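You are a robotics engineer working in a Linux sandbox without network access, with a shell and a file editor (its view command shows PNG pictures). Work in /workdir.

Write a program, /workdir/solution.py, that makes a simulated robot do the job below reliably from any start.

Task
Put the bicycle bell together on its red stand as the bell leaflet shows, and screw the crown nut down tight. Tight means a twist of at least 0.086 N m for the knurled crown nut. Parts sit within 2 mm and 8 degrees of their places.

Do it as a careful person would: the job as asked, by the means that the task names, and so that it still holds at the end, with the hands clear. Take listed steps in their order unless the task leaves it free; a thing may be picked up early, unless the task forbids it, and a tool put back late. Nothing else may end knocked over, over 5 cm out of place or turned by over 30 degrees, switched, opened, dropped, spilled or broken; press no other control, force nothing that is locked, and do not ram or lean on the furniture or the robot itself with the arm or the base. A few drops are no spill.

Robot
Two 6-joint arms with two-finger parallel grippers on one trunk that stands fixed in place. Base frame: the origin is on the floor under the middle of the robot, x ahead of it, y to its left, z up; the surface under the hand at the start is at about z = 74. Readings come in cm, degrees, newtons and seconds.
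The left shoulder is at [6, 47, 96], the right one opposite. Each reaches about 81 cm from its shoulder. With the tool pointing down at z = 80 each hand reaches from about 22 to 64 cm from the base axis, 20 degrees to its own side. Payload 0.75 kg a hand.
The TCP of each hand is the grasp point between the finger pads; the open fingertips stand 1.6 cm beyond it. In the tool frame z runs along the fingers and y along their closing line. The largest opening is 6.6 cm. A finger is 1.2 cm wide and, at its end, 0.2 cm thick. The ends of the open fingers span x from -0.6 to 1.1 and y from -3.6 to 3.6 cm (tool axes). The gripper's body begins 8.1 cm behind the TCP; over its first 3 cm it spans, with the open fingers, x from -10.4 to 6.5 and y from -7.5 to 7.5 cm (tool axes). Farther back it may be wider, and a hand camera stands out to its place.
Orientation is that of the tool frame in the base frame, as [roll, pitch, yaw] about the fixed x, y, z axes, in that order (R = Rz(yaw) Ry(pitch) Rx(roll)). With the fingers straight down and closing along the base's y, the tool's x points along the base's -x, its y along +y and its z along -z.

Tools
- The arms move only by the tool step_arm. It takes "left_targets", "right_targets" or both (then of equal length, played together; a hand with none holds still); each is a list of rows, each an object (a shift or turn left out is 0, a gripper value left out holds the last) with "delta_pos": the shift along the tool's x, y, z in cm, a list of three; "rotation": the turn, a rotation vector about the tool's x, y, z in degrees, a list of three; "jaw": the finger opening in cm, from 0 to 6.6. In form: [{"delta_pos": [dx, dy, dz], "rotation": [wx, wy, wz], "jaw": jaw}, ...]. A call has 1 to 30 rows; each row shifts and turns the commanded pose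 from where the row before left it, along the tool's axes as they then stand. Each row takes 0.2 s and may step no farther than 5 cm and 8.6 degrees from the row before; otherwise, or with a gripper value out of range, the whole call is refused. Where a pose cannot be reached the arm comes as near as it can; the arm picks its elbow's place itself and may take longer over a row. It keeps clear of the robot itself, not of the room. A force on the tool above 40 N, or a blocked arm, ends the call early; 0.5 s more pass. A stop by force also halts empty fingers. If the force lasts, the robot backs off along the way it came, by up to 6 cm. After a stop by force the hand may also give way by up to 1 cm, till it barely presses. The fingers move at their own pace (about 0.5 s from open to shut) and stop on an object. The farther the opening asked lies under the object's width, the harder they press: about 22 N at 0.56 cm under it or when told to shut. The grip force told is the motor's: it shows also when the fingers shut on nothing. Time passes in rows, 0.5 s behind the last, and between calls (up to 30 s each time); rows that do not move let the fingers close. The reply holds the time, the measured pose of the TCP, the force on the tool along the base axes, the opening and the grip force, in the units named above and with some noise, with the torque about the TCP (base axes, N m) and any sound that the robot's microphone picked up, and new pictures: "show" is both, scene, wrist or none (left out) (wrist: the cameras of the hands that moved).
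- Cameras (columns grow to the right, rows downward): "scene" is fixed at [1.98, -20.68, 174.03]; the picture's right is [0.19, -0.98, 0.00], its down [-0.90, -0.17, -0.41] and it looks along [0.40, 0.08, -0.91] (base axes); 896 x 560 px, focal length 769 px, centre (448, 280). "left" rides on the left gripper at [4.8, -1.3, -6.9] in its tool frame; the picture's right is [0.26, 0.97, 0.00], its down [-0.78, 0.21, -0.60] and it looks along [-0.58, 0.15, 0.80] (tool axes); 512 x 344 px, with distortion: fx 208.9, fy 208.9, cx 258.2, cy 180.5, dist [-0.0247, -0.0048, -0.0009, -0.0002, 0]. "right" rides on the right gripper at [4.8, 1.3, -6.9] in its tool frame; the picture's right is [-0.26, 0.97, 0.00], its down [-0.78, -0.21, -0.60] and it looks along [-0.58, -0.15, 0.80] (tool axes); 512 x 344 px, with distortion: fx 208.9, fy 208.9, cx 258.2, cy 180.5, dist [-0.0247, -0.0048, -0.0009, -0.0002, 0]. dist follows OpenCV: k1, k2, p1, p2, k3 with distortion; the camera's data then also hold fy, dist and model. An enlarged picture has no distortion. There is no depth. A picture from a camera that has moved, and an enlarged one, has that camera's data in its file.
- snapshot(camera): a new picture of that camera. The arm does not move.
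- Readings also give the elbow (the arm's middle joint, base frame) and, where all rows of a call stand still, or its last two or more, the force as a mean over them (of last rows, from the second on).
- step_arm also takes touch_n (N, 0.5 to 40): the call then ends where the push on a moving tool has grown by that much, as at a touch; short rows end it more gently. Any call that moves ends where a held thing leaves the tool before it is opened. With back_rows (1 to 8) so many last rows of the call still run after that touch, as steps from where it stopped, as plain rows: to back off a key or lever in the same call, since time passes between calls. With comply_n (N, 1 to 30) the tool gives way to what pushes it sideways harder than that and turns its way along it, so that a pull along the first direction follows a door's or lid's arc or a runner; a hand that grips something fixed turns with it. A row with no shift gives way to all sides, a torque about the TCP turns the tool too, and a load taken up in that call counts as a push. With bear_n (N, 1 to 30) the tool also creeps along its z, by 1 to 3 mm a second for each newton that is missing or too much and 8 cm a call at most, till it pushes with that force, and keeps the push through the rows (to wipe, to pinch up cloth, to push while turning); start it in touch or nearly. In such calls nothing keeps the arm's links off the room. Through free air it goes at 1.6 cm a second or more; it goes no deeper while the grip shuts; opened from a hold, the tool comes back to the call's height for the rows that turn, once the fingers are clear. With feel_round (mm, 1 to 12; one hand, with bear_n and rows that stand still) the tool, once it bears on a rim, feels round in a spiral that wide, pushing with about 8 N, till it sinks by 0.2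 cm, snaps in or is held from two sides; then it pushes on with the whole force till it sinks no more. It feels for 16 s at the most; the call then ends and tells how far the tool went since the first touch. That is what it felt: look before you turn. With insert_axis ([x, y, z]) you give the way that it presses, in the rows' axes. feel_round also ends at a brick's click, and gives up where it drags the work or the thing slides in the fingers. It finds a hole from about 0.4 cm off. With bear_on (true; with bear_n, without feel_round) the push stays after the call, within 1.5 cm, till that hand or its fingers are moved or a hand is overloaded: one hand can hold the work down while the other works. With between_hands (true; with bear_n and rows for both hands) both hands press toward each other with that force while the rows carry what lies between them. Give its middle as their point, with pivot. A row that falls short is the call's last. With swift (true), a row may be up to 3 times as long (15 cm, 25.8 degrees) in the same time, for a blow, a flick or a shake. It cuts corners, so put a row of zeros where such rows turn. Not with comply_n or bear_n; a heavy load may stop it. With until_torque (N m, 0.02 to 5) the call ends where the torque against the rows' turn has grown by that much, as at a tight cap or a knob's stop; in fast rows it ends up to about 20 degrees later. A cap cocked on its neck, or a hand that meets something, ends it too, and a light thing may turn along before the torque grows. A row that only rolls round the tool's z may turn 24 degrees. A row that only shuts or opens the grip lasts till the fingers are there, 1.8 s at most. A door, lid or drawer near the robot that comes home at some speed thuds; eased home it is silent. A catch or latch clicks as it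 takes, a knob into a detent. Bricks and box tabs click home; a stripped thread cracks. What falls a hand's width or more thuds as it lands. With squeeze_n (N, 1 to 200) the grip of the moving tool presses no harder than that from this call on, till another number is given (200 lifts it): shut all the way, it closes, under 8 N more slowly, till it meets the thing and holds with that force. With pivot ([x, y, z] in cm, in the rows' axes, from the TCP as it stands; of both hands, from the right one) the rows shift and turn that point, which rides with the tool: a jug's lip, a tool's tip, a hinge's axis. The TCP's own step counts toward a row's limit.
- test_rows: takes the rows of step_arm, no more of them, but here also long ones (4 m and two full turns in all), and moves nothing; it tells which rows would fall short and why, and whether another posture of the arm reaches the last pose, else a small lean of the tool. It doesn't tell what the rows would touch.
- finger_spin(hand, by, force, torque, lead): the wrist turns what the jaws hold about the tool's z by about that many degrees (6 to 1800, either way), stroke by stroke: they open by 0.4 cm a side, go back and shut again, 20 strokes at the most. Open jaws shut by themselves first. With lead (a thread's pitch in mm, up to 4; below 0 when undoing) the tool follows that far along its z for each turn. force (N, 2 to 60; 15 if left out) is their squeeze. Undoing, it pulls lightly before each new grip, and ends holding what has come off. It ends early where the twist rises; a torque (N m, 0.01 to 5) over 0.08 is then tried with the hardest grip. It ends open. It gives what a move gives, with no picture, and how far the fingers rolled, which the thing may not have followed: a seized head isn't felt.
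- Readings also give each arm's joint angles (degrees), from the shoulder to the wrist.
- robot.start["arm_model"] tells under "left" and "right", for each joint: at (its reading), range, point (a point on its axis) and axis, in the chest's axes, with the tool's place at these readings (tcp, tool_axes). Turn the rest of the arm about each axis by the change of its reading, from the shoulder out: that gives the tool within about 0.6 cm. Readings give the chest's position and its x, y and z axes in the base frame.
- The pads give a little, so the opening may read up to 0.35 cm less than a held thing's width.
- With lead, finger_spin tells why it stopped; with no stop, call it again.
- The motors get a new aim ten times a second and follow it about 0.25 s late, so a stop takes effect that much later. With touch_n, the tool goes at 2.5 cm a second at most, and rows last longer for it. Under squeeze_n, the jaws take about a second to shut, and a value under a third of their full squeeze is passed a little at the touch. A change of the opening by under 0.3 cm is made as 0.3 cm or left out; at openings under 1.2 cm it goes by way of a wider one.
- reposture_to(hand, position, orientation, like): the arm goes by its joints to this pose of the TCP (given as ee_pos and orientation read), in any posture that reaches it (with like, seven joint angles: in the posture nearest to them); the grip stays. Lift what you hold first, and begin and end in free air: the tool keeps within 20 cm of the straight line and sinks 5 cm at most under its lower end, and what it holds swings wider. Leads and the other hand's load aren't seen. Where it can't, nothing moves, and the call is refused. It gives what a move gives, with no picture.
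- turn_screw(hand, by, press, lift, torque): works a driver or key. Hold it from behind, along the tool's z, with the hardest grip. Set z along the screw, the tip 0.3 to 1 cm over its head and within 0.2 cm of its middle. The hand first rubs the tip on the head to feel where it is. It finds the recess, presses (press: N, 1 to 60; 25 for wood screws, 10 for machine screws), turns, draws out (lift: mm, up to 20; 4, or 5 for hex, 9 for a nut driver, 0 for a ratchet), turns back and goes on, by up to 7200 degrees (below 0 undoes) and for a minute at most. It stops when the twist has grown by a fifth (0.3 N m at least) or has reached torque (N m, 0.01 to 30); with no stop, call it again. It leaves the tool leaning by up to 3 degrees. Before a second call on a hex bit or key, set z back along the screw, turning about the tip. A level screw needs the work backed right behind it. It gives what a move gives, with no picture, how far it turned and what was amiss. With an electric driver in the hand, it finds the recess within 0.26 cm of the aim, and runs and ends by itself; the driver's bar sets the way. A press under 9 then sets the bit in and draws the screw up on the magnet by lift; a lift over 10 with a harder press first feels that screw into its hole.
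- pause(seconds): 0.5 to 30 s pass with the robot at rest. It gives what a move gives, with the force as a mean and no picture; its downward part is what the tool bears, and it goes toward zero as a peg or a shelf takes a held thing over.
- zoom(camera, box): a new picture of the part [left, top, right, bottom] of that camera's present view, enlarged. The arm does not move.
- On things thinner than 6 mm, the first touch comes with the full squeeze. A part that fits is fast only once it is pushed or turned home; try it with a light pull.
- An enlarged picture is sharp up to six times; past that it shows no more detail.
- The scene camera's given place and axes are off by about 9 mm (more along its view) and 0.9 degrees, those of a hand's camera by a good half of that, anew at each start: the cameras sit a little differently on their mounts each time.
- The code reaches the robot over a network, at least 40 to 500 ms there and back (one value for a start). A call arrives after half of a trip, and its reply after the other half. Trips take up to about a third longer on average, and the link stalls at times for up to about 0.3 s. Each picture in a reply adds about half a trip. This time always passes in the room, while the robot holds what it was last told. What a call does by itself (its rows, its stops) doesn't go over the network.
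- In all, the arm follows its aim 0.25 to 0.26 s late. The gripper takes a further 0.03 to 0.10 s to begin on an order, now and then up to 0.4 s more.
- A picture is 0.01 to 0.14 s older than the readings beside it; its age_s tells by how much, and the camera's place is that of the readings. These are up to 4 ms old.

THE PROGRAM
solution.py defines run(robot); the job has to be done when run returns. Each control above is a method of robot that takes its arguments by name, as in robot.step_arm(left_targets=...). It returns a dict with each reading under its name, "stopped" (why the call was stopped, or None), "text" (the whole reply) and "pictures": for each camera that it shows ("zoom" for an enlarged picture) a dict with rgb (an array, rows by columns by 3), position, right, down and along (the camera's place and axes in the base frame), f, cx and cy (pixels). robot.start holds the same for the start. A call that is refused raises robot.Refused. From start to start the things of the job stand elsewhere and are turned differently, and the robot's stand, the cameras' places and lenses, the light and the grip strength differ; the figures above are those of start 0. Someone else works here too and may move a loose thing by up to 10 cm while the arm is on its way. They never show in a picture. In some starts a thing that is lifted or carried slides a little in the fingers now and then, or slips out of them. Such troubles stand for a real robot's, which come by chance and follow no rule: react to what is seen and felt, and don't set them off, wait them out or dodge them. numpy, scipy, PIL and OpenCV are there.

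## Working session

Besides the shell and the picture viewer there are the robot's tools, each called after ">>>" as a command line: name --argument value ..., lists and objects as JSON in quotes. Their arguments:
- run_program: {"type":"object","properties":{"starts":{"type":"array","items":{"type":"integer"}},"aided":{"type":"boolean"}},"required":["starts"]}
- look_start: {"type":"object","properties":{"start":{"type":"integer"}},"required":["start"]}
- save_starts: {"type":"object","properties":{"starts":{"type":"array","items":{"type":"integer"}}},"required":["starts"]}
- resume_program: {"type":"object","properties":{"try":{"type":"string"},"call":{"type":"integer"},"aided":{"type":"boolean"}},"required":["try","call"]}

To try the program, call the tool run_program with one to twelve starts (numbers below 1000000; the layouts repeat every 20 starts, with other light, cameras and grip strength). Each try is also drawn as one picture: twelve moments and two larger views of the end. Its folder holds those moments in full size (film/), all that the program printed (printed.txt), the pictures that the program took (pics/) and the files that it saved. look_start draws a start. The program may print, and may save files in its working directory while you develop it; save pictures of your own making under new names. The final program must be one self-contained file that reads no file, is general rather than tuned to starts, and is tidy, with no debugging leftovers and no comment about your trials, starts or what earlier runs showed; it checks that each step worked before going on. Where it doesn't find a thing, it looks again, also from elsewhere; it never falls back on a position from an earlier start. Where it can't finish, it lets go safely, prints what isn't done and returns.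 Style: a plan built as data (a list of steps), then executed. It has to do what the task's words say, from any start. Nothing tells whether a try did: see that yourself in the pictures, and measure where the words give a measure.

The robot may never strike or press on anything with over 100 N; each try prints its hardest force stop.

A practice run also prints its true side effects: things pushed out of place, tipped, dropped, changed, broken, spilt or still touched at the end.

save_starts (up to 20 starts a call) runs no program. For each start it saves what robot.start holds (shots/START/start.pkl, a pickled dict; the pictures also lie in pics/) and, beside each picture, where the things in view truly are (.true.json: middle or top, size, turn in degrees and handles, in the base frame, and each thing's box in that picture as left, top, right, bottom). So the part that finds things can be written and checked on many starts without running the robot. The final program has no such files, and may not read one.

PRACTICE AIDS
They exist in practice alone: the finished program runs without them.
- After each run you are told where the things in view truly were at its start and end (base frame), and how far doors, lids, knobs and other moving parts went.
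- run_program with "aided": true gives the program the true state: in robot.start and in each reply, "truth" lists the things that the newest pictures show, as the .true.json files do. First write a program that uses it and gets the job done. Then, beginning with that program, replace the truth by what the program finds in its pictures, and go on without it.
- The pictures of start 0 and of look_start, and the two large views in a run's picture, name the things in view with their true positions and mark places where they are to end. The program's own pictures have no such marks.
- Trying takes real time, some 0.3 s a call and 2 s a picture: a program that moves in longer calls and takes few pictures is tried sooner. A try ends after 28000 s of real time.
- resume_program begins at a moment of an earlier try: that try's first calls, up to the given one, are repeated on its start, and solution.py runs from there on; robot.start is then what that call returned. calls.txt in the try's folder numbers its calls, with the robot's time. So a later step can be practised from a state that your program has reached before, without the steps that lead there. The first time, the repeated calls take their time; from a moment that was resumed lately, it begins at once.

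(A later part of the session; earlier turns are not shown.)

```bash
cd /workdir && cat dev/arm.py dev/kit.py
```

```text
# ---------------------------------------------------------------- the gripper

# The hand's frame has the tool's axes and lies midway between the fingertips.
TIPS = pose((0.36, 0, 1.6))
WIDEST = 6.6
# A finger's sections: distance behind the tip, then its back, front, inner and outer face.
FINGER = np.array([(0.0, -0.5, 0.5, -0.01, 0.16), (3.0, -1.63, 1.05, 0.31, 1.55), (4.5, -2.2, 1.33, 0.47, 2.24),
                   (5.6, -2.6, 2.45, 0.4, 2.5), (7.0, -3.0, 2.7, 0.2, 2.6), (9.7, -3.0, 2.7, 0.2, 2.6)])
# The body and the camera: back, front, half width, and distance behind the tips.
BODY = ((-10.8, 6.2, 7.5, 9.7), (3.0, 6.4, 2.8, 7.6))


def finger_sections(jaw, side):
    return np.array([[(x, side * (jaw / 2 + y), -behind) for x, y in
                      ((back, inner), (front, inner), (front, outer), (back, outer))[::side]]
                     for behind, back, front, inner, outer in FINGER[::-1]])


def fingers(jaw, sections=len(FINGER)):
    stacks = [finger_sections(jaw, side)[-sections:] for side in (1, -1)]
    return join([loft([*stack, np.tile(stack[-1].mean(0), (4, 1))], 0) for stack in stacks])


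def gripper_corners(jaw):
    body = [(x, y, -behind) for back, front, half, behind in BODY for x in (back, front) for y in (-half, half)]
    return np.r_[finger_sections(jaw, 1)[-2:].reshape(-1, 3), finger_sections(jaw, -1)[-2:].reshape(-1, 3), body]


def gripper_distance(points, narrow, wide):
    """How far points of the hand's frame lie from the gripper while its jaws move between two openings."""
    x, y, z = points[..., 0], np.abs(points[..., 1]), points[..., 2]
    back, front, inner, outer = (np.interp(-z, FINGER[:, 0], column) for column in FINGER.T[1:])
    distance = np.maximum.reduce([z, 0.93 * (back - x), x - front, narrow / 2 + inner - y, 0.9 * (y - wide / 2 - outer)])
    for back, front, half, behind in BODY:
        distance = np.minimum(distance, np.maximum.reduce([z + behind, back - x, x - front, y - half]) - 0.3)
    return distance


# ---------------------------------------------------------------- the arms

# The middle of the area that both hands reach, at the height of a board on the table, in the base frame.
WORKPLACE = np.array([44.0, 0.0, 74.9])


class Setback(Exception):
    """A step did not go as planned."""


def joint_rates(forward, q, pivot):
    """The step about the pivot that one degree of each joint makes."""
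    here = forward(q)
    return np.transpose([gap(moved, here, pivot) / 0.01 for moved in forward(q + 0.01 * np.eye(6))])


class Chain:
    """An arm as its motors read it. Tool poses are given from the shoulder, along the chest's axes."""

    LOW, HIGH = np.array([-150, -60, 27, -100, 14, -165]), np.array([150, 66, 160, 100, 120, 165])
    SOFTNESS, FRICTION = np.array([0, 1.4, 0.7, 4.0, 2.1, 10]), np.array([0.18, 0.28, 0.28, 0.11, 0.3, 0.15])
    # A joint that doesn't slide still creeps towards its aim, with these time constants in seconds.
    CREEP = np.array([18, 46, 14, 40, 45, 100])
    # Points along the upper front edge of the robot's own pedestal.
    PEDESTAL = np.array([(11.5, y, -12.4) for y in range(-12, 13)])

    def __init__(self, start, hand):
        model = start['arm_model'][hand]
        shoulder, elbow, wrist = np.array(model['point'])[[1, 3, 5]]
        self.upper, self.fore, self.last = np.linalg.norm([elbow - shoulder, wrist - elbow, model['tcp'] - wrist], axis=1)
        self.bend = np.degrees(np.arccos(unit(elbow - shoulder)[2])) - model['at'][1]
        self.root = pose(np.round(start['chest position'], 1) + shoulder)

    def forward(self, q):
        waist, shoulder, elbow, roll, pitch, spin = np.moveaxis(q, -1, 0)
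        return (about(2, waist) @ about(1, shoulder + self.bend) @ pose(UP * self.upper) @ about(1, elbow - self.bend)
                @ pose(UP * self.fore) @ about(2, roll) @ about(1, pitch) @ about(2, spin) @ pose(UP * self.last))

    def backward(self, tool):
        x, y, z = np.moveaxis(tool[..., :3, 3] - self.last * tool[..., :3, 2], -1, 0)
        span, waist, lean = np.sqrt(x * x + y * y + z * z), np.arctan2(y, x), np.arctan2(np.hypot(x, y), z)
        rise, fall = (np.arccos(np.clip((a * a + span * span - b * b) / (2 * a * span), -1, 1))
                      for a, b in ((self.upper, self.fore), (self.fore, self.upper)))
        w = np.swapaxes(about(2, np.degrees(waist)) @ about(1, np.degrees(lean + fall)), -1, -2) @ tool
        angles = [waist, lean - rise, rise + fall, np.arctan2(w[..., 1, 2], w[..., 0, 2]),
                  np.arccos(np.clip(w[..., 2, 2], -1, 1)), np.arctan2(w[..., 2, 1], -w[..., 2, 0])]
        return np.degrees(np.stack(angles, axis=-1)) + [0, -self.bend, self.bend, 0, 0, 0]

    def allows(self, q):
        """Whether the joints are within their ranges and the gripper is clear of the pedestal."""
        hand = self.forward(q) @ TIPS
        edge = (self.PEDESTAL - hand[..., None, :3, 3] * (1, 0, 1)) @ hand[..., :3, :3]
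        return np.all((q > self.LOW) & (q < self.HIGH), axis=-1) & (gripper_distance(edge, 0, WIDEST).min(-1) > 0.2)

    def holding(self, q):
        """The aim that just bears the arm's weight, and how far it may stray before friction lets a joint slide."""
        def height(q):
            return 0.384 * self.upper * np.cos(np.radians(q[..., 1] + self.bend)) + apply(self.forward(q), (-0.5, 0, -13.5))[..., 2]

        lift = (height(q[..., None, :] + 0.01 * np.eye(6)) - height(q)[..., None]) / 0.01 * self.SOFTNESS
        return q + lift, self.FRICTION + 0.7 * np.abs(lift)


class Arm:
    """One arm, seen in the world frame: the stand's, with its origin on the board under the bell.

    The joints' offsets and the places of shoulder and camera are learnt from pictures of the stand."""

    DOUBT = np.array([2, 0.5, 0.5, 4, 2.5, 2.5, 0.5, 0.5, 0.6, 0.7, 0.7, 0.7, 10, 10, 1, 0.3, 0.3, 1])

    def __init__(self, robot, hand):
        self.robot, self.hand, self.side = robot, hand, 1 if hand == 'left' else -1
        self.chain, self.signs = Chain(robot.start, hand), np.array([-self.side, 1, 1, -self.side, 1, -self.side])
        self.read(robot.start)
        self.aim = self.q.copy()
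        self.lens = robot.start['pictures'][hand]
        self.given_mount = inverse(self.chain.root @ self.chain.forward(self.q)) @ camera_pose(self.lens)
        self.palm = inverse(self.given_mount) @ TIPS
        self.given_root, self.sightings = pose(-WORKPLACE) @ self.chain.root, []
        self.errors, self.covariance = np.zeros(18), np.diag(self.DOUBT ** 2)
        self.world, self.load, self.held, self.width = pose(), None, None, None

    def read(self, reply):
        """Merges the readings of the joints and of the tool's pose, both of which are rounded."""
        axes = Rotation.from_euler('xyz', reply[f'{self.hand}_orientation'], degrees=True).as_matrix()
        tool = inverse(self.chain.root) @ pose(reply[f'{self.hand}_ee_pos'], axes)
        q = np.delete(reply[f'{self.hand}_joint angles'], 2) * self.signs
        weight = np.array([4, 4, 4, 0.8, 0.8, 0.8])
        rates = joint_rates(self.chain.forward, q, tool[:3, 3]) * weight[:, None]
        misfit = gap(tool, self.chain.forward(q), tool[:3, 3]) * weight
        self.q = q + np.linalg.solve(rates.T @ rates + np.eye(6), rates.T @ misfit)
        self.jaw, self.time, self.reply = reply[f'{self.hand}_width'], reply['t'], reply

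    # Calibration

    def links(self, errors):
        """The shoulder in the world and the camera on the tool."""
        return (self.world @ nudge(errors[12:], self.given_root[:3, 3]) @ self.given_root,
                nudge(errors[6:12], self.given_mount[:3, 3]) @ self.given_mount)

    def camera_at(self, q, errors=None):
        errors = self.errors if errors is None else errors
        root, mount = self.links(errors)
        return root @ self.chain.forward(q + errors[:6]) @ mount

    def hand_at(self, q):
        return self.camera_at(q) @ self.palm

    def joints_for(self, hand):
        root, mount = self.links(self.errors)
        return self.chain.backward(inverse(root) @ hand @ inverse(mount @ self.palm)) - self.errors[:6]

    def wrench(self, point, spin):
        """The hand with the last joint's axis through a point, leaning from the vertical no more than it must."""
        x, y, _ = point - self.shoulder
        hands = (spun(np.degrees(np.arctan2(y, x)), point) @ about(1, 180 - np.arange(25)) @ about(2, spin)
                 @ pose(-UP * TIPS[2, 3]) @ self.links(self.errors)[1] @ self.palm)
        return hands[np.argmax(self.joints_for(hands)[:, 2] > 40)]

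    def strain(self, hands):
        """How ill the arm's posture suits fine work at these poses; infinite where it can't reach."""
        q = self.joints_for(hands)
        _, _, elbow, roll, pitch, spin = np.moveaxis(q, -1, 0)
        excess = np.maximum([(62 - elbow) / 14, (45 - elbow) / 4, np.abs(roll) / 60, (36 - pitch) / 14, (pitch - 105) / 10,
                             (np.abs(spin) - 152) / 10], 0)
        return np.where(self.chain.allows(q), np.sum(excess ** 2, axis=0), np.inf)

    def obliquity(self, hands):
        """The angle from the vertical at which the camera sees the fingertips."""
        return np.degrees(np.arccos(hands[..., 2, :3] @ unit(inverse(self.palm)[:3, 3])))

    @property
    def shoulder(self):
        return self.links(self.errors)[0][:3, 3]

    @property
    def pose(self):
        return self.hand_at(self.q)

    @property
    def twist(self):
        """The torque that works against a clockwise turn of the tool."""
        return -self.chain.forward(self.q)[:3, 2] @ self.reply[f'{self.hand}_moment']

    def doubt(self, q, pivot):
        """The covariance of a thing's pose, as this camera would see it."""
        here = self.camera_at(q)
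        rates = np.transpose([gap(self.camera_at(q, self.errors + 0.01 * e), here, pivot) / 0.01 for e in np.eye(18)])
        return rates @ self.covariance @ rates.T + WOBBLE

    def learn(self, view, match, pivot):
        """Takes in where a picture shows the stand."""
        weight = np.linalg.cholesky(inverse(inverse(match.information + 1e-3 * np.eye(6)) + WOBBLE)).T
        self.sightings.append((view.q, inverse(match.pose) @ view.camera, weight))
        joints = np.array([q for q, _, _ in self.sightings])

        def misfit(errors):
            return np.concatenate([errors / self.DOUBT] + [weight @ gap(seen, camera, pivot) for (_, seen, weight), camera
                                                           in zip(self.sightings, self.camera_at(joints, errors))])

        result = least_squares(misfit, self.errors, loss='soft_l1', f_scale=3, max_nfev=12)
        self.errors, self.covariance = result.x, inverse(result.jac.T @ result.jac + np.diag(0.01 / self.DOUBT ** 2))
        note('learn', self.hand, match.score, gap(self.sightings[-1][1], view.camera, pivot), gap(self.sightings[-1][1], self.camera_at(view.q), pivot))  #D

    # Pictures

    def picture(self, point, span):
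        """An enlarged picture that shows about this many cm around the point, from top to bottom."""
        camera, lens = self.camera_at(self.q), self.lens
        local, size = apply(inverse(camera), point), np.array(lens['rgb'].shape[1::-1]) / 2
        half = size * np.clip(lens['f'] * span / local[2] / (2 * size[1]), 1 / 6, 1)
        middle = np.clip([lens['cx'], lens['cy']] + lens['f'] * local[:2] / local[2], half, 2 * size - half)
        reply = self.robot.zoom(camera=self.hand, box=np.r_[middle - half, middle + half].tolist())
        view = View(reply['pictures']['zoom'], camera)
        view.q, view.hand = self.q, self.pose
        view.fingers = fingers(self.jaw).at(view.hand)
        record(self, view)  #D
        return view

    # Motion

    def rows(self, aims):
        poses = self.chain.forward(np.array([self.aim, *aims]))
        return [{'delta_pos': step[:3, 3].round(4).tolist(), 'rotation': turn_vector(step[:3, :3]).round(4).tolist()}
                for step in inverse(poses[:-1]) @ poses[1:]]

    def send(self, aims, jaw=None, **options):
        rows = self.rows(aims)
        if jaw is not None:
            rows[0]['jaw'] = float(np.clip(jaw, 0, WIDEST))
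        for first in range(0, len(rows), 30):
            self.read(self.robot.step_arm(**{f'{self.hand}_targets': rows[first:first + 30]}, **options))
            self.aim = aims[:first + 30][-1]
            trace(self)  #D
            if self.reply['stopped']:
                reason = self.reply['stopped']
                self.halt()
                raise Setback(reason)

    def take_aim(self, aim):
        """Sets the commanded pose outright, whereas rows only move it on from wherever it is."""
        tool = self.chain.root @ self.chain.forward(aim)
        angles = Rotation.from_matrix(tool[:3, :3]).as_euler('xyz', degrees=True)
        try:
            self.read(self.robot.reposture_to(hand=self.hand, position=tool[:3, 3].tolist(), orientation=angles.tolist(),
                                              like=np.insert(aim * self.signs, 2, 0).tolist()))
        except self.robot.Refused:
            note('   refused')  #D
            self.read(self.robot.step_arm(**{f'{self.hand}_targets': self.rows(np.linspace(self.aim, aim, 4)[1:])}))
        self.aim = aim
        trace(self)  #D

    def halt(self):
        """Aims so that the joints creep no further."""
        self.take_aim(self.chain.holding(self.q)[0])
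        self.wait(0.5)

    def follow(self, path, speed=1.0, **options):
        """Moves through the joint angles of a path, starting and ending gently and aiming ahead of the friction."""
        corners = np.array([self.q, *path])
        path = np.concatenate([np.linspace(a, b, int(np.abs(b - a).max() / 2) + 2) for a, b in zip(corners, corners[1:])])
        tools = self.chain.forward(path)
        steps = inverse(tools[:-1]) @ tools[1:]
        length = np.r_[0, np.cumsum(1e-9 + np.maximum.reduce([np.linalg.norm(steps[:, :3, 3], axis=1) / 3.0,
                                                              np.linalg.norm(turn_vector(steps[:, :3, :3]), axis=1) / 6.0,
                                                              np.abs(np.diff(path, axis=0)).max(1) / 7.5]))]
        count = int(length[-1] / speed + 4.5)
        pace = np.minimum(np.minimum(np.arange(count) + 0.5, np.arange(count)[::-1] * 0.8 + 0.3), 3)
        marks = length[-1] * np.r_[0, 0, np.cumsum(pace)] / pace.sum()
        path = np.transpose([np.interp(marks, length, column) for column in path.T])
        aims, play = self.chain.holding(path)
        lead = self.aim - aims[0]
        for k, travel in enumerate(path[np.minimum(np.arange(len(path)) + 2, len(path) - 1)] - path):
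            lead = np.clip(lead + np.clip(10 * travel, -0.7, 0.7), -0.88 * play[k], 0.88 * play[k])
            aims[k] += lead
        self.send(aims, **options)

    def shift(self, goal, speed=0.2, **options):
        """A short straight move."""
        self.follow(self.joints_for(between(self.pose, goal, 4)), speed, **options)

    def grip(self, jaw, **options):
        self.send([self.aim] * 3, jaw, **options)

    def spin(self, angle, pace, **options):
        """Turns the last joint alone, by so many degrees a row, and tells whether nothing stopped it."""
        try:
            self.send(np.linspace(self.aim, self.aim + angle * np.eye(6)[5], int(abs(angle) / pace) + 2)[1:], **options)
        except Setback:
            return False
        return True

    def error(self, target, point):
        return gap(target, self.pose, apply(self.pose, point))

    def slide(self, target):
        """A short quick move, good to about a millimetre."""
        goal = self.joints_for(target)
        aim, play = self.chain.holding(goal)
        self.take_aim(aim + np.clip(8 * (goal - self.q), -0.92 * play, 0.92 * play))
        self.wait(0.5)

    def creep(self, error, point):
        """Aims within the friction of the big joints, so that a point of the hand slowly makes up an error."""
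        rates = joint_rates(self.hand_at, self.q, apply(self.pose, point))
        aim, play = self.chain.holding(self.q)
        scatter = np.linalg.norm(inverse(rates) * np.repeat([0.02, 0.11], 3), axis=1)
        push = np.maximum(0.9 * play - 1.1 * scatter, 0.02)[:3]
        weight = np.array([100, 100, 35])
        system = np.r_[weight[:, None] * rates[:3, :3] * push * 4 / self.chain.CREEP[:3], 0.25 * np.eye(3)]
        aim[:3] += push * lsq_linear(system, np.r_[weight * np.clip(error[:3], -0.12, 0.12), 0, 0, 0], (-1, 1)).x
        self.take_aim(aim)

    def wait(self, seconds):
        self.read(self.robot.pause(seconds=seconds))
        trace(self)  #D

    def settle(self, target, across, along, point=(0, 0, 0), slides=4, rounds=50):
        """Brings a point of the hand to within these distances of its target, sideways and in height; returns the miss.

        Each new aim jolts the wrist a little, so an aim is kept for as long as it helps."""
        self.wait(0.5)
        last = -np.inf
        t0, aims = self.time, 0  #D
        for _ in range(rounds):
            error = self.error(target, point)
            side, height, angle = np.linalg.norm(error[:2]), abs(error[2]), np.linalg.norm(error[3:])
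            miss = (side / 0.03) ** 2 + height / 0.05
            if slides and (side > max(across, 0.16) or height > max(along, 0.25) or angle > 1.0):
                self.slide(target)
                slides, last = slides - 1, -np.inf
            elif side < across and height < along and last < np.inf:
                break
            elif miss < last - 0.15:
                self.wait(1.5)
                last = miss
            else:
                self.creep(error, point)
                last = np.inf
                aims += 1  #D
        note('   settled', _, 'slides left', slides, 'aims', aims, 's', int(self.time - t0), error)  #D
        return np.linalg.norm(self.error(target, point)[:3])


# ---------------------------------------------------------------- the kit

BOARD, TABLE = (-14.0, 12.0, -26.0, 26.0), -0.9
BELL = np.array([0.0, 0.0, 7.0])
PLATE = 6.21
LEVER_PIN, GEAR_PIN, SPRING_PIN, EAR_PIN = (-1.7, -0.8), (-0.1, 1.5), (0.9, -1.6), (0.12, 1.02)

FOOT = soft_box(-4.5, 4.5, -6.5, 6.5, 0.0, 1.98, 0.27)
CRADLE = join([soft_box(x, x + 0.79, y, y + 1.58, 1.7, 5.19, 0.25) for x in (-1.49, 0.7) for y in (-5.79, 4.21)])
HANDLEBAR = lathe([(0, -6.39), (1.06, -6.39), (1.06, 6.39), (0, 6.39)], count=32).at(pose((0, 0, 4.33)) @ about(0, 90))
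BASE = join([lathe([(0, 5.92), (2.7, 5.92), (2.7, PLATE), (0, PLATE)], count=48),
             loft([[(*(2.55 * a), PLATE), (*(2.55 * a), 6.51), (*(2.7 * a), 6.51), (*(2.7 * a), PLATE)]
                   for a in circle(40, -94, 176)]),
             pin(0.53, PLATE, 6.49, 0), pin(0.38, 6.49, 8.75, 0.05), pin(0.245, 8.75, 9.7, 0.105),
             pin(0.2, PLATE, 7.08, 0.08, LEVER_PIN), pin(0.2, PLATE, 7.08, 0.08, GEAR_PIN),
             pin(0.35, PLATE, 6.45, 0, SPRING_PIN), pin(0.15, 6.45, 7.07, 0.07, SPRING_PIN)])
STAND = FOOT + CRADLE + HANDLEBAR + BASE
SURROUNDINGS = join([box(0, 0.5, -50, -5, 0, 33).at(pose((16.2, 0, TABLE)) @ about(1, 36)), box(16, 30, -5, 45, 4.5, 5)])
HOMES = {'gear': spun(8.2, (-8.55, 11.5, 0.6)), 'pinion': spun(12.9, (-8.55, 19, 0.8)), 'rotor': spun(90, (-0.53, 12.5, 0.8)),
         'first ring': pose((-0.25, 20, 0.8)), 'second ring': pose((6.6, 20, 0.8))}
BLOCKS = box(-10.5, -6.05, -15.34, -10.8, 0, 0.9) + box(-8.8, -6.23, -20.26, -19.68, 0, 0.9)
PEGS = join([pin(0.6, 0, 0.8, 0, (3.0, -20.55)), pin(0.21, 0.8, 1.14, 0, (3.0, -20.55)),
             *(pin(0.55, 0, home[2, 3], 0, home[:2, 3]) for home in HOMES.values())])
# The heights of the table, the board, the blocks and the stand's foot.
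LEVELS = np.array([TABLE, 0, 0.9, 1.98])

# Each part has its origin where its bore meets its underside.
LEVER = join([prism([(2.5, -0.43), (2.5, 0.43), (0.56, 0.43), (0.47, 1.05), (0.14, 1.35), (-0.2, 1.09), (-0.28, 0.46), (-0.49, 0.15),
                     *teeth(191.9 + 4.83 * np.arange(-2, 3), 4.83, 2.24, 2.37, 0.8, 0.25), (-0.27, -0.43)], 0, 0.24, (0, 0)),
              tube(0.26, 0.435, 0.24, 0.67), pin(0.15, 0.24, 0.85, 0.07, EAR_PIN), soft_box(2.3, 3.79, -0.47, 0.51, 0, 1.5, 0.23)])
SPRING = join([tube(0.245, 0.35, 0, 0.29, (-1, 0)), tube(0.245, 0.35, 0, 0.29, (1, 0)),
               pin(0.26, -0.57, 0.57, 0).at(pose((0, 0, 0.3)) @ about(1, 90)).weighted(np.array([0.3, 0]))])
GEAR = cog(22, 0.226, 0.838, 0.935, 0.76, 0.3, 0.5).at(pose((0, 0, 0.3))) + tube(0.226, 0.45, 0, 0.3).weighted(0.2)
PINION = cog(14, 0.407, 0.565, 0.662, 0.74, 0.29, 0.62)
WING = soft_box(0.59, 2.04, -0.48, 0.48, 0, 0.25, 0.06) + pin(0.18, 0.25, 0.85, 0.07, (1.5, 0))
ROTOR = bush(0.41, 0.675, 0.99) + WING + WING.at(spun(180))
RING = bush(0.268, 0.644, 0.395)
NUT = cog(20, 0.25, 0.739, 0.803, 0.73, 0.42, 0.905) + lathe(circle(6, 0, 90) * (0.725, 0.33) + (0, 0.905), count=20, crease=0)
DOME = lathe([(0.27, 2.1), (2.0, 1.5), (2.77, 0.5), (2.77, 0), (2.89, 0), *(circle(12, 0, 88.1) ** (0.7, 1) * (2.89, 1.75) + (0, 0.45)),
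              (0.27, 2.1), (2.0, 1.5)], count=64)
DOME.weights[(DOME.edges[:, :2, 2].max(1) > 0.5) & (DOME.edges[:, :2, 2].max(1) < 2.09)] *= 0.3
DOME.weights[np.linalg.norm(DOME.edges[:, :2, :2], axis=2).max(1) < 0.3] *= 5


def all_round(count):
    return np.arange(count) * 360 / count


def pinches(centre, width, yaws, rolls=(0,), cost=0.0):
    """Poses of the hand that pinch a part at a point, as (pose, width, cost). With no yaw it closes along the part's y."""
    hands = (spun(np.array(yaws), centre)[:, None, None, None] @ about(0, np.array(rolls))[:, None, None]
             @ about(1, all_round(60))[:, None] @ pose(np.outer((-0.25, 0, 0.25), (1, 0, 0))))
    costs = cost + (wrap(np.array(rolls), 90)[:, None, None] / 8) ** 2 + np.array([0.25, 0, 0.25]) + np.zeros(hands.shape[:4])
    return [(hand, width, each) for hand, each in zip(hands.reshape(-1, 4, 4), costs.ravel())]


class Part:
    """A part of the bell: its shape, how it can be held and where it is thought to be.

    It looks the same in so many turns about its z, its bore opens at its mouth, and the jaws open by the slack to
    let it go. Its spot is the point under it where it was last known to be."""

    def __init__(self, name, mesh, turns, grips, mouth=(0, 0, 0), slack=0.6):
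        self.name, self.mesh, self.turns, self.mouth, self.slack = name, mesh, turns, np.array(mouth, float), slack
        self.grips, self.widths, self.costs = (np.array(column) for column in zip(*grips))
        self.cloud = mesh.cloud(0.14)
        self.middle = (self.cloud.min(0) + self.cloud.max(0)) / 2
        self.radius = np.linalg.norm(self.cloud - self.middle, axis=1).max()
        self.twins = about(2, all_round(turns))
        self.pose, self.spot, self.sketchbook = HOMES.get(name), np.zeros(3), None

    def under(self, where):
        return np.r_[apply(where, self.middle)[:2], apply(where, self.cloud)[:, 2].min()]

    def likelihood(self, where):
        """A small bonus for lying upright, and a penalty for standing on end."""
        height = apply(where, self.middle)[..., 2] - apply(where, self.cloud)[..., 2].min(-1)
        return 0.05 * where[..., 2, 2] - 0.6 * (np.maximum(height - self.middle[2], 0) / self.radius) ** 2

    def shun(self, grip):
        """Makes a grip that has failed, and those like it, less attractive."""
        likeness = np.sum(self.grips[:, :3, :3] * self.grips[grip, :3, :3], axis=(1, 2)) - 3
        self.costs = self.costs + 3 * np.exp(4 * likeness)

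    def nearest_twin(self, where, other):
        twins = where @ self.twins
        return twins[np.argmax(np.sum(twins[:, :3, :3] * other[:3, :3], axis=(1, 2)))]

    def apart(self, a, b):
        """How unlike two poses of the part look, in degrees, with a millimetre counting as two."""
        step = gap(self.nearest_twin(a, b), b, apply(b, self.middle))
        return np.linalg.norm(step[3:]) + 20 * np.linalg.norm(apply(a, self.middle) - apply(b, self.middle))


def make_parts():
    ring = pinches((0, 0, 0.15), 1.29, all_round(24))
    coil = pinches((0, 0, 0.28), 0.52, (0, 180), (-18, -6, 0, 6, 18, 60, 72, 84, 90, 96, 108, 120))
    # Taken by its ends, the spring swings round unless the fingertips lie along the axes of its eyes.
    eyes = [(hand @ pose(0.1 * UP), width, cost) for hand, width, cost in pinches((0, 0, 0.145), 2.7, (90, 270), cost=-1)
            if abs(hand[2, 2]) < 0.15]
    return {part.name: part for part in (
        Part('lever', LEVER, 1, pinches((3.05, 0.02, 0.6), 0.98, (0, 180))
             + pinches((3.05, 0.02, 0.75), 1.49, (90, 270), cost=0.5)),
        Part('spring', SPRING, 2, coil + eyes, slack=0.4),
        Part('gear', GEAR, 22, pinches((0, 0, 0.48), 1.87, all_round(22))),
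        Part('pinion', PINION, 14, pinches((0, 0, 0.26), 1.32, all_round(28))),
        Part('rotor', ROTOR, 2, pinches((0, 0, 0.5), 1.35, np.add.outer((0, 180), range(-45, 46, 9)).ravel())),
        Part('first ring', RING, 24, ring), Part('second ring', RING, 24, ring),
        Part('dome', DOME, 24, pinches((0, 0, 0.27), 5.78, all_round(24)), mouth=(0, 0, 2.1)),
        Part('nut', NUT, 20, pinches((0, 0, 0.42), 1.6, all_round(20))))}
```

```bash
cd /workdir && cat dev/find.py dev/room.py dev/cal.py
```

```text
# ---------------------------------------------------------------- finding parts

def sphere(count):
    z, angle = 1 - (2 * np.arange(count) + 1) / count, np.arange(count) * np.pi * (3 - 5 ** 0.5)
    return np.c_[np.sqrt(1 - z * z)[:, None] * np.c_[np.cos(angle), np.sin(angle)], z]


def righting(ups):
    """The turns that bring these directions to the vertical."""
    axes = unit(np.cross(ups, UP) + (1e-9, 0, 0))
    return pose(np.zeros_like(ups), turn(axes * np.degrees(np.arccos(np.clip(ups[..., 2:], -1, 1)))))


class Sketchbook:
    """The ways in which a part may lie, and short strokes along its edges as they show from all sides."""

    SIDES, STROKES = sphere(160), 56

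    def __init__(self, part):
        ups = np.r_[[UP], sphere(90)] if part.turns < 3 else np.insert(circle(13, 0, 180)[:, ::-1], 1, 0, axis=1)
        lying = righting(ups) @ pose(-part.middle)
        heights = apply(lying, part.cloud)[..., 2]
        lying = (pose(np.outer(-heights.min(1), UP)) @ lying)[np.ptp(heights, axis=1) < min(3.6, 1.5 * part.radius + 0.8)]
        yaws = all_round(int(np.clip(16 * part.radius, 24, 48)))
        self.poses = (about(2, yaws[yaws < 360 / (2 if part.turns == 2 else 1)])[:, None] @ lying).reshape(-1, 4, 4)
        self.middle, self.bonus, self.strokes = part.middle, 0.3 * part.likelihood(self.poses), []
        blank = {'rgb': np.zeros((300, 300, 3), np.uint8), 'f': 3000 / part.radius, 'cx': 150, 'cy': 150}
        view = View(blank, pose())
        for turned in inverse(righting(-self.SIDES)):
            view.camera = pose(part.middle) @ turned @ pose(-25 * UP)
            points, normals, weight, edge, _ = view.outline(part.mesh, spacing=5)
            outward = (normals * np.sign(np.sum(normals * (view.project(points)[0] - 150), 1))[:, None]) @ (1, 1j)
            weight = weight / np.sqrt(np.exp(-np.abs(outward[:, None] - outward) ** 2 / 0.2) @ weight)
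            order = np.argsort(np.round(np.angle(outward / np.sqrt(weight @ outward ** 2 + 1e-9) * (1 - 1j)) * 4), kind='stable')
            marks = (np.arange(self.STROKES) + 0.5) / self.STROKES * weight.sum()
            chosen = order[np.searchsorted(np.cumsum(weight[order]), marks)]
            along = unit(np.diff(part.mesh.edges[edge[chosen], :2], axis=1)[:, 0])
            self.strokes.append(np.r_[points[chosen], points[chosen] + 0.05 * along])
        self.strokes = np.array(self.strokes)

    def shadows(self, eye):
        """For each pose, where the strokes show on the level it lies on, and in which of eight directions they run."""
        sides = np.argmax((apply(inverse(self.poses), eye) - self.middle) @ self.SIDES.T, axis=1)
        points = apply(self.poses, self.strokes[sides])
        start, end = np.split((eye + (points - eye) * eye[2] / (eye[2] - points[..., 2:]))[..., :2], 2, axis=1)
        x, y = np.moveaxis(end - start, -1, 0)
        return start, np.round(np.arctan2(y, x) * 8 / np.pi).astype(int) % 8


def edge_maps(view, spot, count, pixel, cover):
    """How clearly edges of eight directions show on the level around a spot, in cells of two pixels."""
    ticks = pixel * np.arange(-2 * count, 2 * count + 1)
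    pixels, depth = view.project(spot + np.stack(np.meshgrid(ticks, ticks, 0, indexing='ij'), -1)[:, :, 0])
    pixels, shrink = pixels.astype(np.float32), pixel * view.f / np.median(depth)
    flat = cv2.remap(cv2.GaussianBlur(np.sqrt(view.rgb.astype(np.float32) + 8), (0, 0), 0.7 * max(shrink, 1)), pixels, None,
                     cv2.INTER_LINEAR, borderMode=cv2.BORDER_REPLICATE)
    bare = cv2.erode(cv2.remap(np.uint8(~view.mask(cover.over(spot[2] + 0.25))), pixels, None, cv2.INTER_NEAREST), np.ones((7, 7), np.uint8))
    gx, gy = np.gradient(flat, axis=(0, 1))
    maps = []
    for c, s in circle(16)[:8]:
        clear = np.maximum(np.linalg.norm(gy * c - gx * s, axis=2) - 1.1 * np.linalg.norm(gx * c + gy * s, axis=2), 0) ** 2
        clear = cv2.dilate(bare * clear / (clear + 0.04), np.ones((3, 3), np.uint8))
        maps.append((cv2.GaussianBlur(clear, (0, 0), 0.6) - 0.8 * cv2.GaussianBlur(clear, (0, 0), 12))[::2, ::2])
    return np.array(maps, np.float32)


def scan(view, part, spot, reach, pixel, cover):
    """The poses in which a part may lie on the level around a spot, with their merits, the best first."""
    if part.sketchbook is None:
        part.sketchbook = Sketchbook(part)
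    points, directions = part.sketchbook.shadows(view.eye - spot)
    cells, steps = np.round(points / pixel / 2).astype(int), int(reach / pixel / 2)
    margin = np.abs(cells).max()
    windows = sliding_window_view(edge_maps(view, spot, margin + steps, pixel, cover), (2 * steps + 1,) * 2, axis=(1, 2))
    merits, places = [], []
    for direction, cell in zip(directions, cells + margin):
        quarters = windows[direction.reshape(4, -1), *cell.T.reshape(2, 4, -1)].mean(1)
        total = np.prod(np.maximum(quarters, 0) + 0.02, axis=0)
        merits.append(total.max() ** 0.25)
        places.append((*np.divmod(total.argmax(), len(total)), steps))
    poses = pose(spot + (np.array(places) - steps) * 2 * pixel) @ part.sketchbook.poses
    merits = np.array(merits) + part.sketchbook.bonus
    order = np.argsort(-merits)
    return merits[order], poses[order]


def rating(match):
    return (match.score - 0.1) * match.count ** 0.5


def recognise(view, part, spot, reach, cover):
    """The best merit of a part near a spot in a close picture, and its likeliest poses."""
    merits, poses = scan(view, part, spot, reach, 0.025, cover)
    guesses, matches = [], []
    for guess in poses[:300]:
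        if len(guesses) < 8 and all(part.apart(guess, other) > 25 for other in guesses):
            guesses.append(guess)
            match = Match(guess)
            for spread in ((0.06, 0.06, 0.3, 7, 7, 5), (0.03, 0.03, 0.3, 4, 4, 3)):
                match = fit([view], part.mesh, match.pose, np.array(spread), cover, apply(match.pose, part.middle))
            matches.append(match)
    return merits[0], [match.pose for match in sorted(matches, key=rating, reverse=True)[:4]]


def reconcile(views, covers, part, guess, tilt):
    """The pose near a guess that suits pictures from several sides, each a little off, and its match in each."""
    stray, matches = sigmas(0.08, 0.08, 0.08, tilt / 4, tilt / 4, 1), []
    for doubt in (sigmas(0.2, 0.2, 0.4, tilt, tilt, 4), sigmas(0.2, 0.2, 0.2, tilt / 2, tilt / 2, 2)):
        belief, matches = Belief(guess, doubt), []
        for view, cover in zip(views, covers):
            matches.append(best_fit(view, part.mesh, belief.pose, belief.covariance + stray, 1, 2, cover=cover))
            if matches[-1].score > 0.15:
                belief.take(matches[-1], stray)
        guess = belief.pose
    return guess, matches


# ---------------------------------------------------------------- keeping clear

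DOWN = about(1, 180)
ATTITUDES = np.array([about(2, yaw) @ about(1, pitch) @ about(0, roll) @ DOWN for yaw in range(0, 360, 15)
                      for pitch in range(-45, 46, 9) for roll in range(-30, 31, 10)])


def floor(points, margin=0.1):
    x, y = points[..., 0], points[..., 1]
    on_board = (x > BOARD[0] - margin) & (x < BOARD[1] + margin) & (y > BOARD[2] - margin) & (y < BOARD[3] + margin)
    return np.where(on_board, 0.0, TABLE)


def ground(points):
    """The height of what lies under points: the bell's base, the stand's foot, the board or the table."""
    x, y, z = np.moveaxis(np.abs(points), -1, 0)
    return np.select([(np.hypot(x, y) < 2.6) & (z > 5), (x < 4.3) & (y < 6.3) & (z > 1)], [PLATE, 1.98], floor(points, -0.2))


def headroom(hands, jaw):
    """For each pose of the hand, how far the gripper stays over board and table."""
    corners = apply(hands, gripper_corners(jaw))
    return np.min(corners[..., 2] - floor(corners) - np.repeat([0, 0.3], [16, 8]), axis=-1)


class Room:
    """What the hands have to keep clear of, as named clouds of points."""

    def __init__(self):
        rim = np.array([(BOARD[i], BOARD[j], 0) for i, j in ((0, 2), (1, 2), (1, 3), (0, 3))])
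        self.clouds = {'base': BASE.cloud(0.14), 'stand': (FOOT + CRADLE + HANDLEBAR).cloud(0.5),
                       'supports': (BLOCKS + PEGS).cloud(0.3), 'surroundings': SURROUNDINGS.cloud(2.0),
                       'rim': np.linspace(rim, np.roll(rim, 1, axis=0), 150).reshape(-1, 3)}

    def put(self, part, where):
        part.pose = where
        if where is None:
            self.clouds.pop(part.name, None)
        else:
            self.clouds[part.name], part.spot = apply(where, part.cloud), part.under(where)

    def points(self, skip=()):
        return np.concatenate([cloud for name, cloud in self.clouds.items() if name not in skip])

    def clearance(self, hands, narrow, wide, skip=()):
        """For each pose of the hand, how near the gripper comes to anything."""
        points = self.points(skip)
        points = points[np.linalg.norm(points - hands[:, :3, 3].mean(0), axis=1) < 22 + np.ptp(hands[:, :3, 3], axis=0).max()]
        return np.minimum(headroom(hands, wide), gripper_distance(apply(inverse(hands), points), narrow, wide).min(1, initial=9))

    def load_clearance(self, hands, load, skip=()):
        """For each pose of the hand, how near the points that it carries come to anything."""
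        points = apply(hands, load)
        distance = cKDTree(self.points(skip)).query(points, distance_upper_bound=3)[0]
        return np.minimum(distance, points[..., 2] - floor(points)).min(1)

    def route(self, arm, goal, jaw):
        """Joint angles that lead to the goal, rising as little as keeps the hand and its load clear."""
        start, best = arm.pose, (-np.inf, None)
        for rise in (0, 2, 4, 7, 11, 16):
            ends = []
            for end in (start, goal):
                height = min(rise, max(20 - end[2, 3], 0))
                inward = unit((arm.shoulder - end[:3, 3]) * (1, 1, 0)) * max(height - 4, 0) * 0.4
                ends.append(arm.joints_for(between(end, pose(UP * height + inward) @ end, 4)))
            count = int(np.abs(ends[1][-1] - ends[0][-1]).max() / 4) + 6
            path = np.r_[ends[0], np.linspace(ends[0][-1], ends[1][-1], count), ends[1][::-1], arm.joints_for(goal)[None]]
            hands = arm.hand_at(path)
            room = self.clearance(hands, min(jaw, arm.jaw), max(jaw, arm.jaw))
            if arm.load:
                room = np.minimum(room, self.load_clearance(hands, apply(arm.held, arm.load.cloud[::6])))
            away = np.minimum(*(np.linalg.norm(hands[:, :3, 3] - end[:3, 3], axis=1) + least
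                                for end, least in ((start, min(room[0], 0.4) - 0.2), (goal, min(room[-1], 0.4) - 0.2))))
            spare = np.min(room - np.minimum(away * np.where(away > 0, 0.4, 1), 2.0)) - 3 * np.any(path[:, 2] < 16)
            if spare > best[0]:
                best = spare, path
            if spare >= 0:
                break
        if best[0] < 0: note('   tight route', best[0])  #D
        return best[1]

    def go(self, arm, goal, jaw=None):
        if goal is None:
            raise Setback('there is no room for the hand')
        arm.follow(self.route(arm, goal, arm.jaw if jaw is None else jaw), 0.7 if arm.load else 1.0, jaw=jaw)
        arm.halt()

    def vantage(self, arm, point, distance, cost, margin=1.5):
        """The cheapest free pose from which the camera sees the point between the open fingers."""
        eye = inverse(arm.palm)[:3, 3]
        hands = pose(point) @ ATTITUDES @ pose(-eye - distance * unit((0.6, 0, 0.9) - eye))
        joints = arm.joints_for(hands)
        allowed = arm.chain.allows(joints)
        hands, joints = hands[allowed], joints[allowed]
        order = np.argsort(cost(unit(apply(hands, eye) - point), joints))
        for first in range(0, len(order), 20):
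            batch = hands[order[first:first + 20]]
            free = batch[self.clearance(batch, WIDEST, WIDEST) > margin]
            if len(free):
                return free[0]
        return None

    def park(self, arm):
        self.go(arm, arm.hand_at(np.array([3.0 * arm.side, -20, 112, 0, 88, 0])), WIDEST)


# ---------------------------------------------------------------- calibration

# Views of the stand: its distance from the camera, and the wrist's three angles.
STAND_VIEWS = ((25, 0, 70, 0), (22, 0, 50, -50), (21, 25, 75, -110), (20, 0, 75, -160), (20, -25, 60, -60), (19, 0, 35, 20),
               (19, 25, 65, 70), (18, -15, 70, 150), (30, 0, 100, 90))


def red_patches(view):
    """The places where the stand may be, by the red patches of a picture, the likeliest first."""
    red, green, blue = cv2.GaussianBlur(view.rgb, (0, 0), 1.5).astype(float).transpose(2, 0, 1)
    redness = np.minimum(red - 3 * green + 2 * blue, red - green) / (red + green + blue + 30)
    found = []
    for level in (0.02, 0.04, 0.07, 0.11, 0.16):
        mask = cv2.morphologyEx((redness > level).astype(np.uint8), cv2.MORPH_CLOSE, np.ones((11, 11), np.uint8))
        for contour in cv2.findContours(mask, cv2.RETR_EXTERNAL, cv2.CHAIN_APPROX_SIMPLE)[0]:
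            middle, size, _ = cv2.minAreaRect(view.on_level(contour[:, 0], 1.7)[:, :2].astype(np.float32))
            found.append((np.linalg.norm(np.sort(size) - (9.5, 13.5)), np.array([*middle, 0])))
    places = []
    for misfit, place in sorted(found, key=lambda item: item[0]):
        if misfit < 7 and np.linalg.norm(place) < 25 and all(np.linalg.norm(place - other) > 1.5 for other in places):
            places.append(place)
    return places[:3]


def find_stand(arm, room):
    """Looks down at the table till the stand is recognised, and ties the arm to it."""
    for waist, shoulder, elbow, pitch in ((-57, 25, 55, 108), (-45, 20, 62, 115), (-35, 15, 70, 105), (-45, 5, 80, 85)):
        arm.follow([np.array([waist * arm.side, shoulder, elbow, 0, pitch, 0])], jaw=WIDEST)
        arm.halt()
        wide = arm.picture(apply(arm.camera_at(arm.q), (0, 0, 30)), 60)
        for place in red_patches(wide):
            view = arm.picture(place + 4 * UP, 24)
            match = best_fit(view, STAND, pose(place), np.diag([0.6, 0.6, 1, 3, 3, 3]) ** 2, 0.5, 8, cover=view.fingers,
                             pivot=place + 4 * UP)
            note('stand?', place, match.score)  #D
            if match.score > 0.38:
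                arm.learn(view, match, BELL)
                return
    raise Setback('the red stand was not found')


def see_stand(arm, cover=None, span=13, tries=6):
    view = arm.picture(BELL - 2.5 * UP, span)
    cover = view.fingers if cover is None else view.fingers + cover
    return view, best_fit(view, STAND, pose(), arm.doubt(arm.q, BELL), 0.45, tries, cover=cover, pivot=BELL)


def calibrate(arm, room):
    find_stand(arm, room)
    for distance, roll, pitch, spin in STAND_VIEWS:
        wish = np.array([roll * arm.side, pitch, spin * arm.side])
        goal = room.vantage(arm, BELL - 2 * UP, distance, lambda _, q: np.linalg.norm((q[:, 3:] - wish) * (1, 1, 0.5), axis=1), 3)
        if goal is not None:
            room.go(arm, goal)
            view, match = see_stand(arm)
            show(view, STAND.at(match.pose), 'stand %.2f' % match.score)  #D
            if match.score > 0.38:
                arm.learn(view, match, BELL)
    if len(arm.sightings) < 6:
        raise Setback('the stand was not seen well enough')


def find_fingertips(arm, room):
    """Measures where the fingers are from the camera, with the bare board behind them."""
    for y in (17, 10, 22):
        room.go(arm, room.vantage(arm, np.array([-3.0, y * arm.side, 0]), 17, lambda sight, q: np.abs(q[:, 5]) / 200 - sight[:, 2]))
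        seen = []
        for jaw in (2.0, WIDEST):
            arm.grip(jaw)
            view = arm.picture(apply(arm.pose, (-0.6, 0, -0.8)), 6.5 if jaw > 3 else 4)
            seen.append((view, arm.jaw))
        step, covariance = np.zeros(6), np.diag([0.4, 0.4, 0.5, 0.6, 0.6, 0.6]) ** 2
        scores = []
        for view, jaw in seen[::-1] + seen:
            view.camera = inverse(arm.palm)
            belief = Belief(nudge(step, np.zeros(3)), covariance)
            match = best_fit(view, fingers(jaw, 2), belief.pose, covariance + 1e-5 * np.eye(6), 0.8, 6)
            scores.append(match.score)
            belief.take(match, 1e-5 * np.eye(6))
            step, covariance = gap(belief.pose, pose(), np.zeros(3)), belief.covariance
            show(view, fingers(jaw, 2).at(belief.pose), 'fingers %.2f' % match.score)  #D
        note('fingers', step, scores)  #D
        if min(scores[2:]) > 0.65:
            arm.palm = arm.palm @ belief.pose
            return
    raise Setback('the fingertips were not seen well enough')
```

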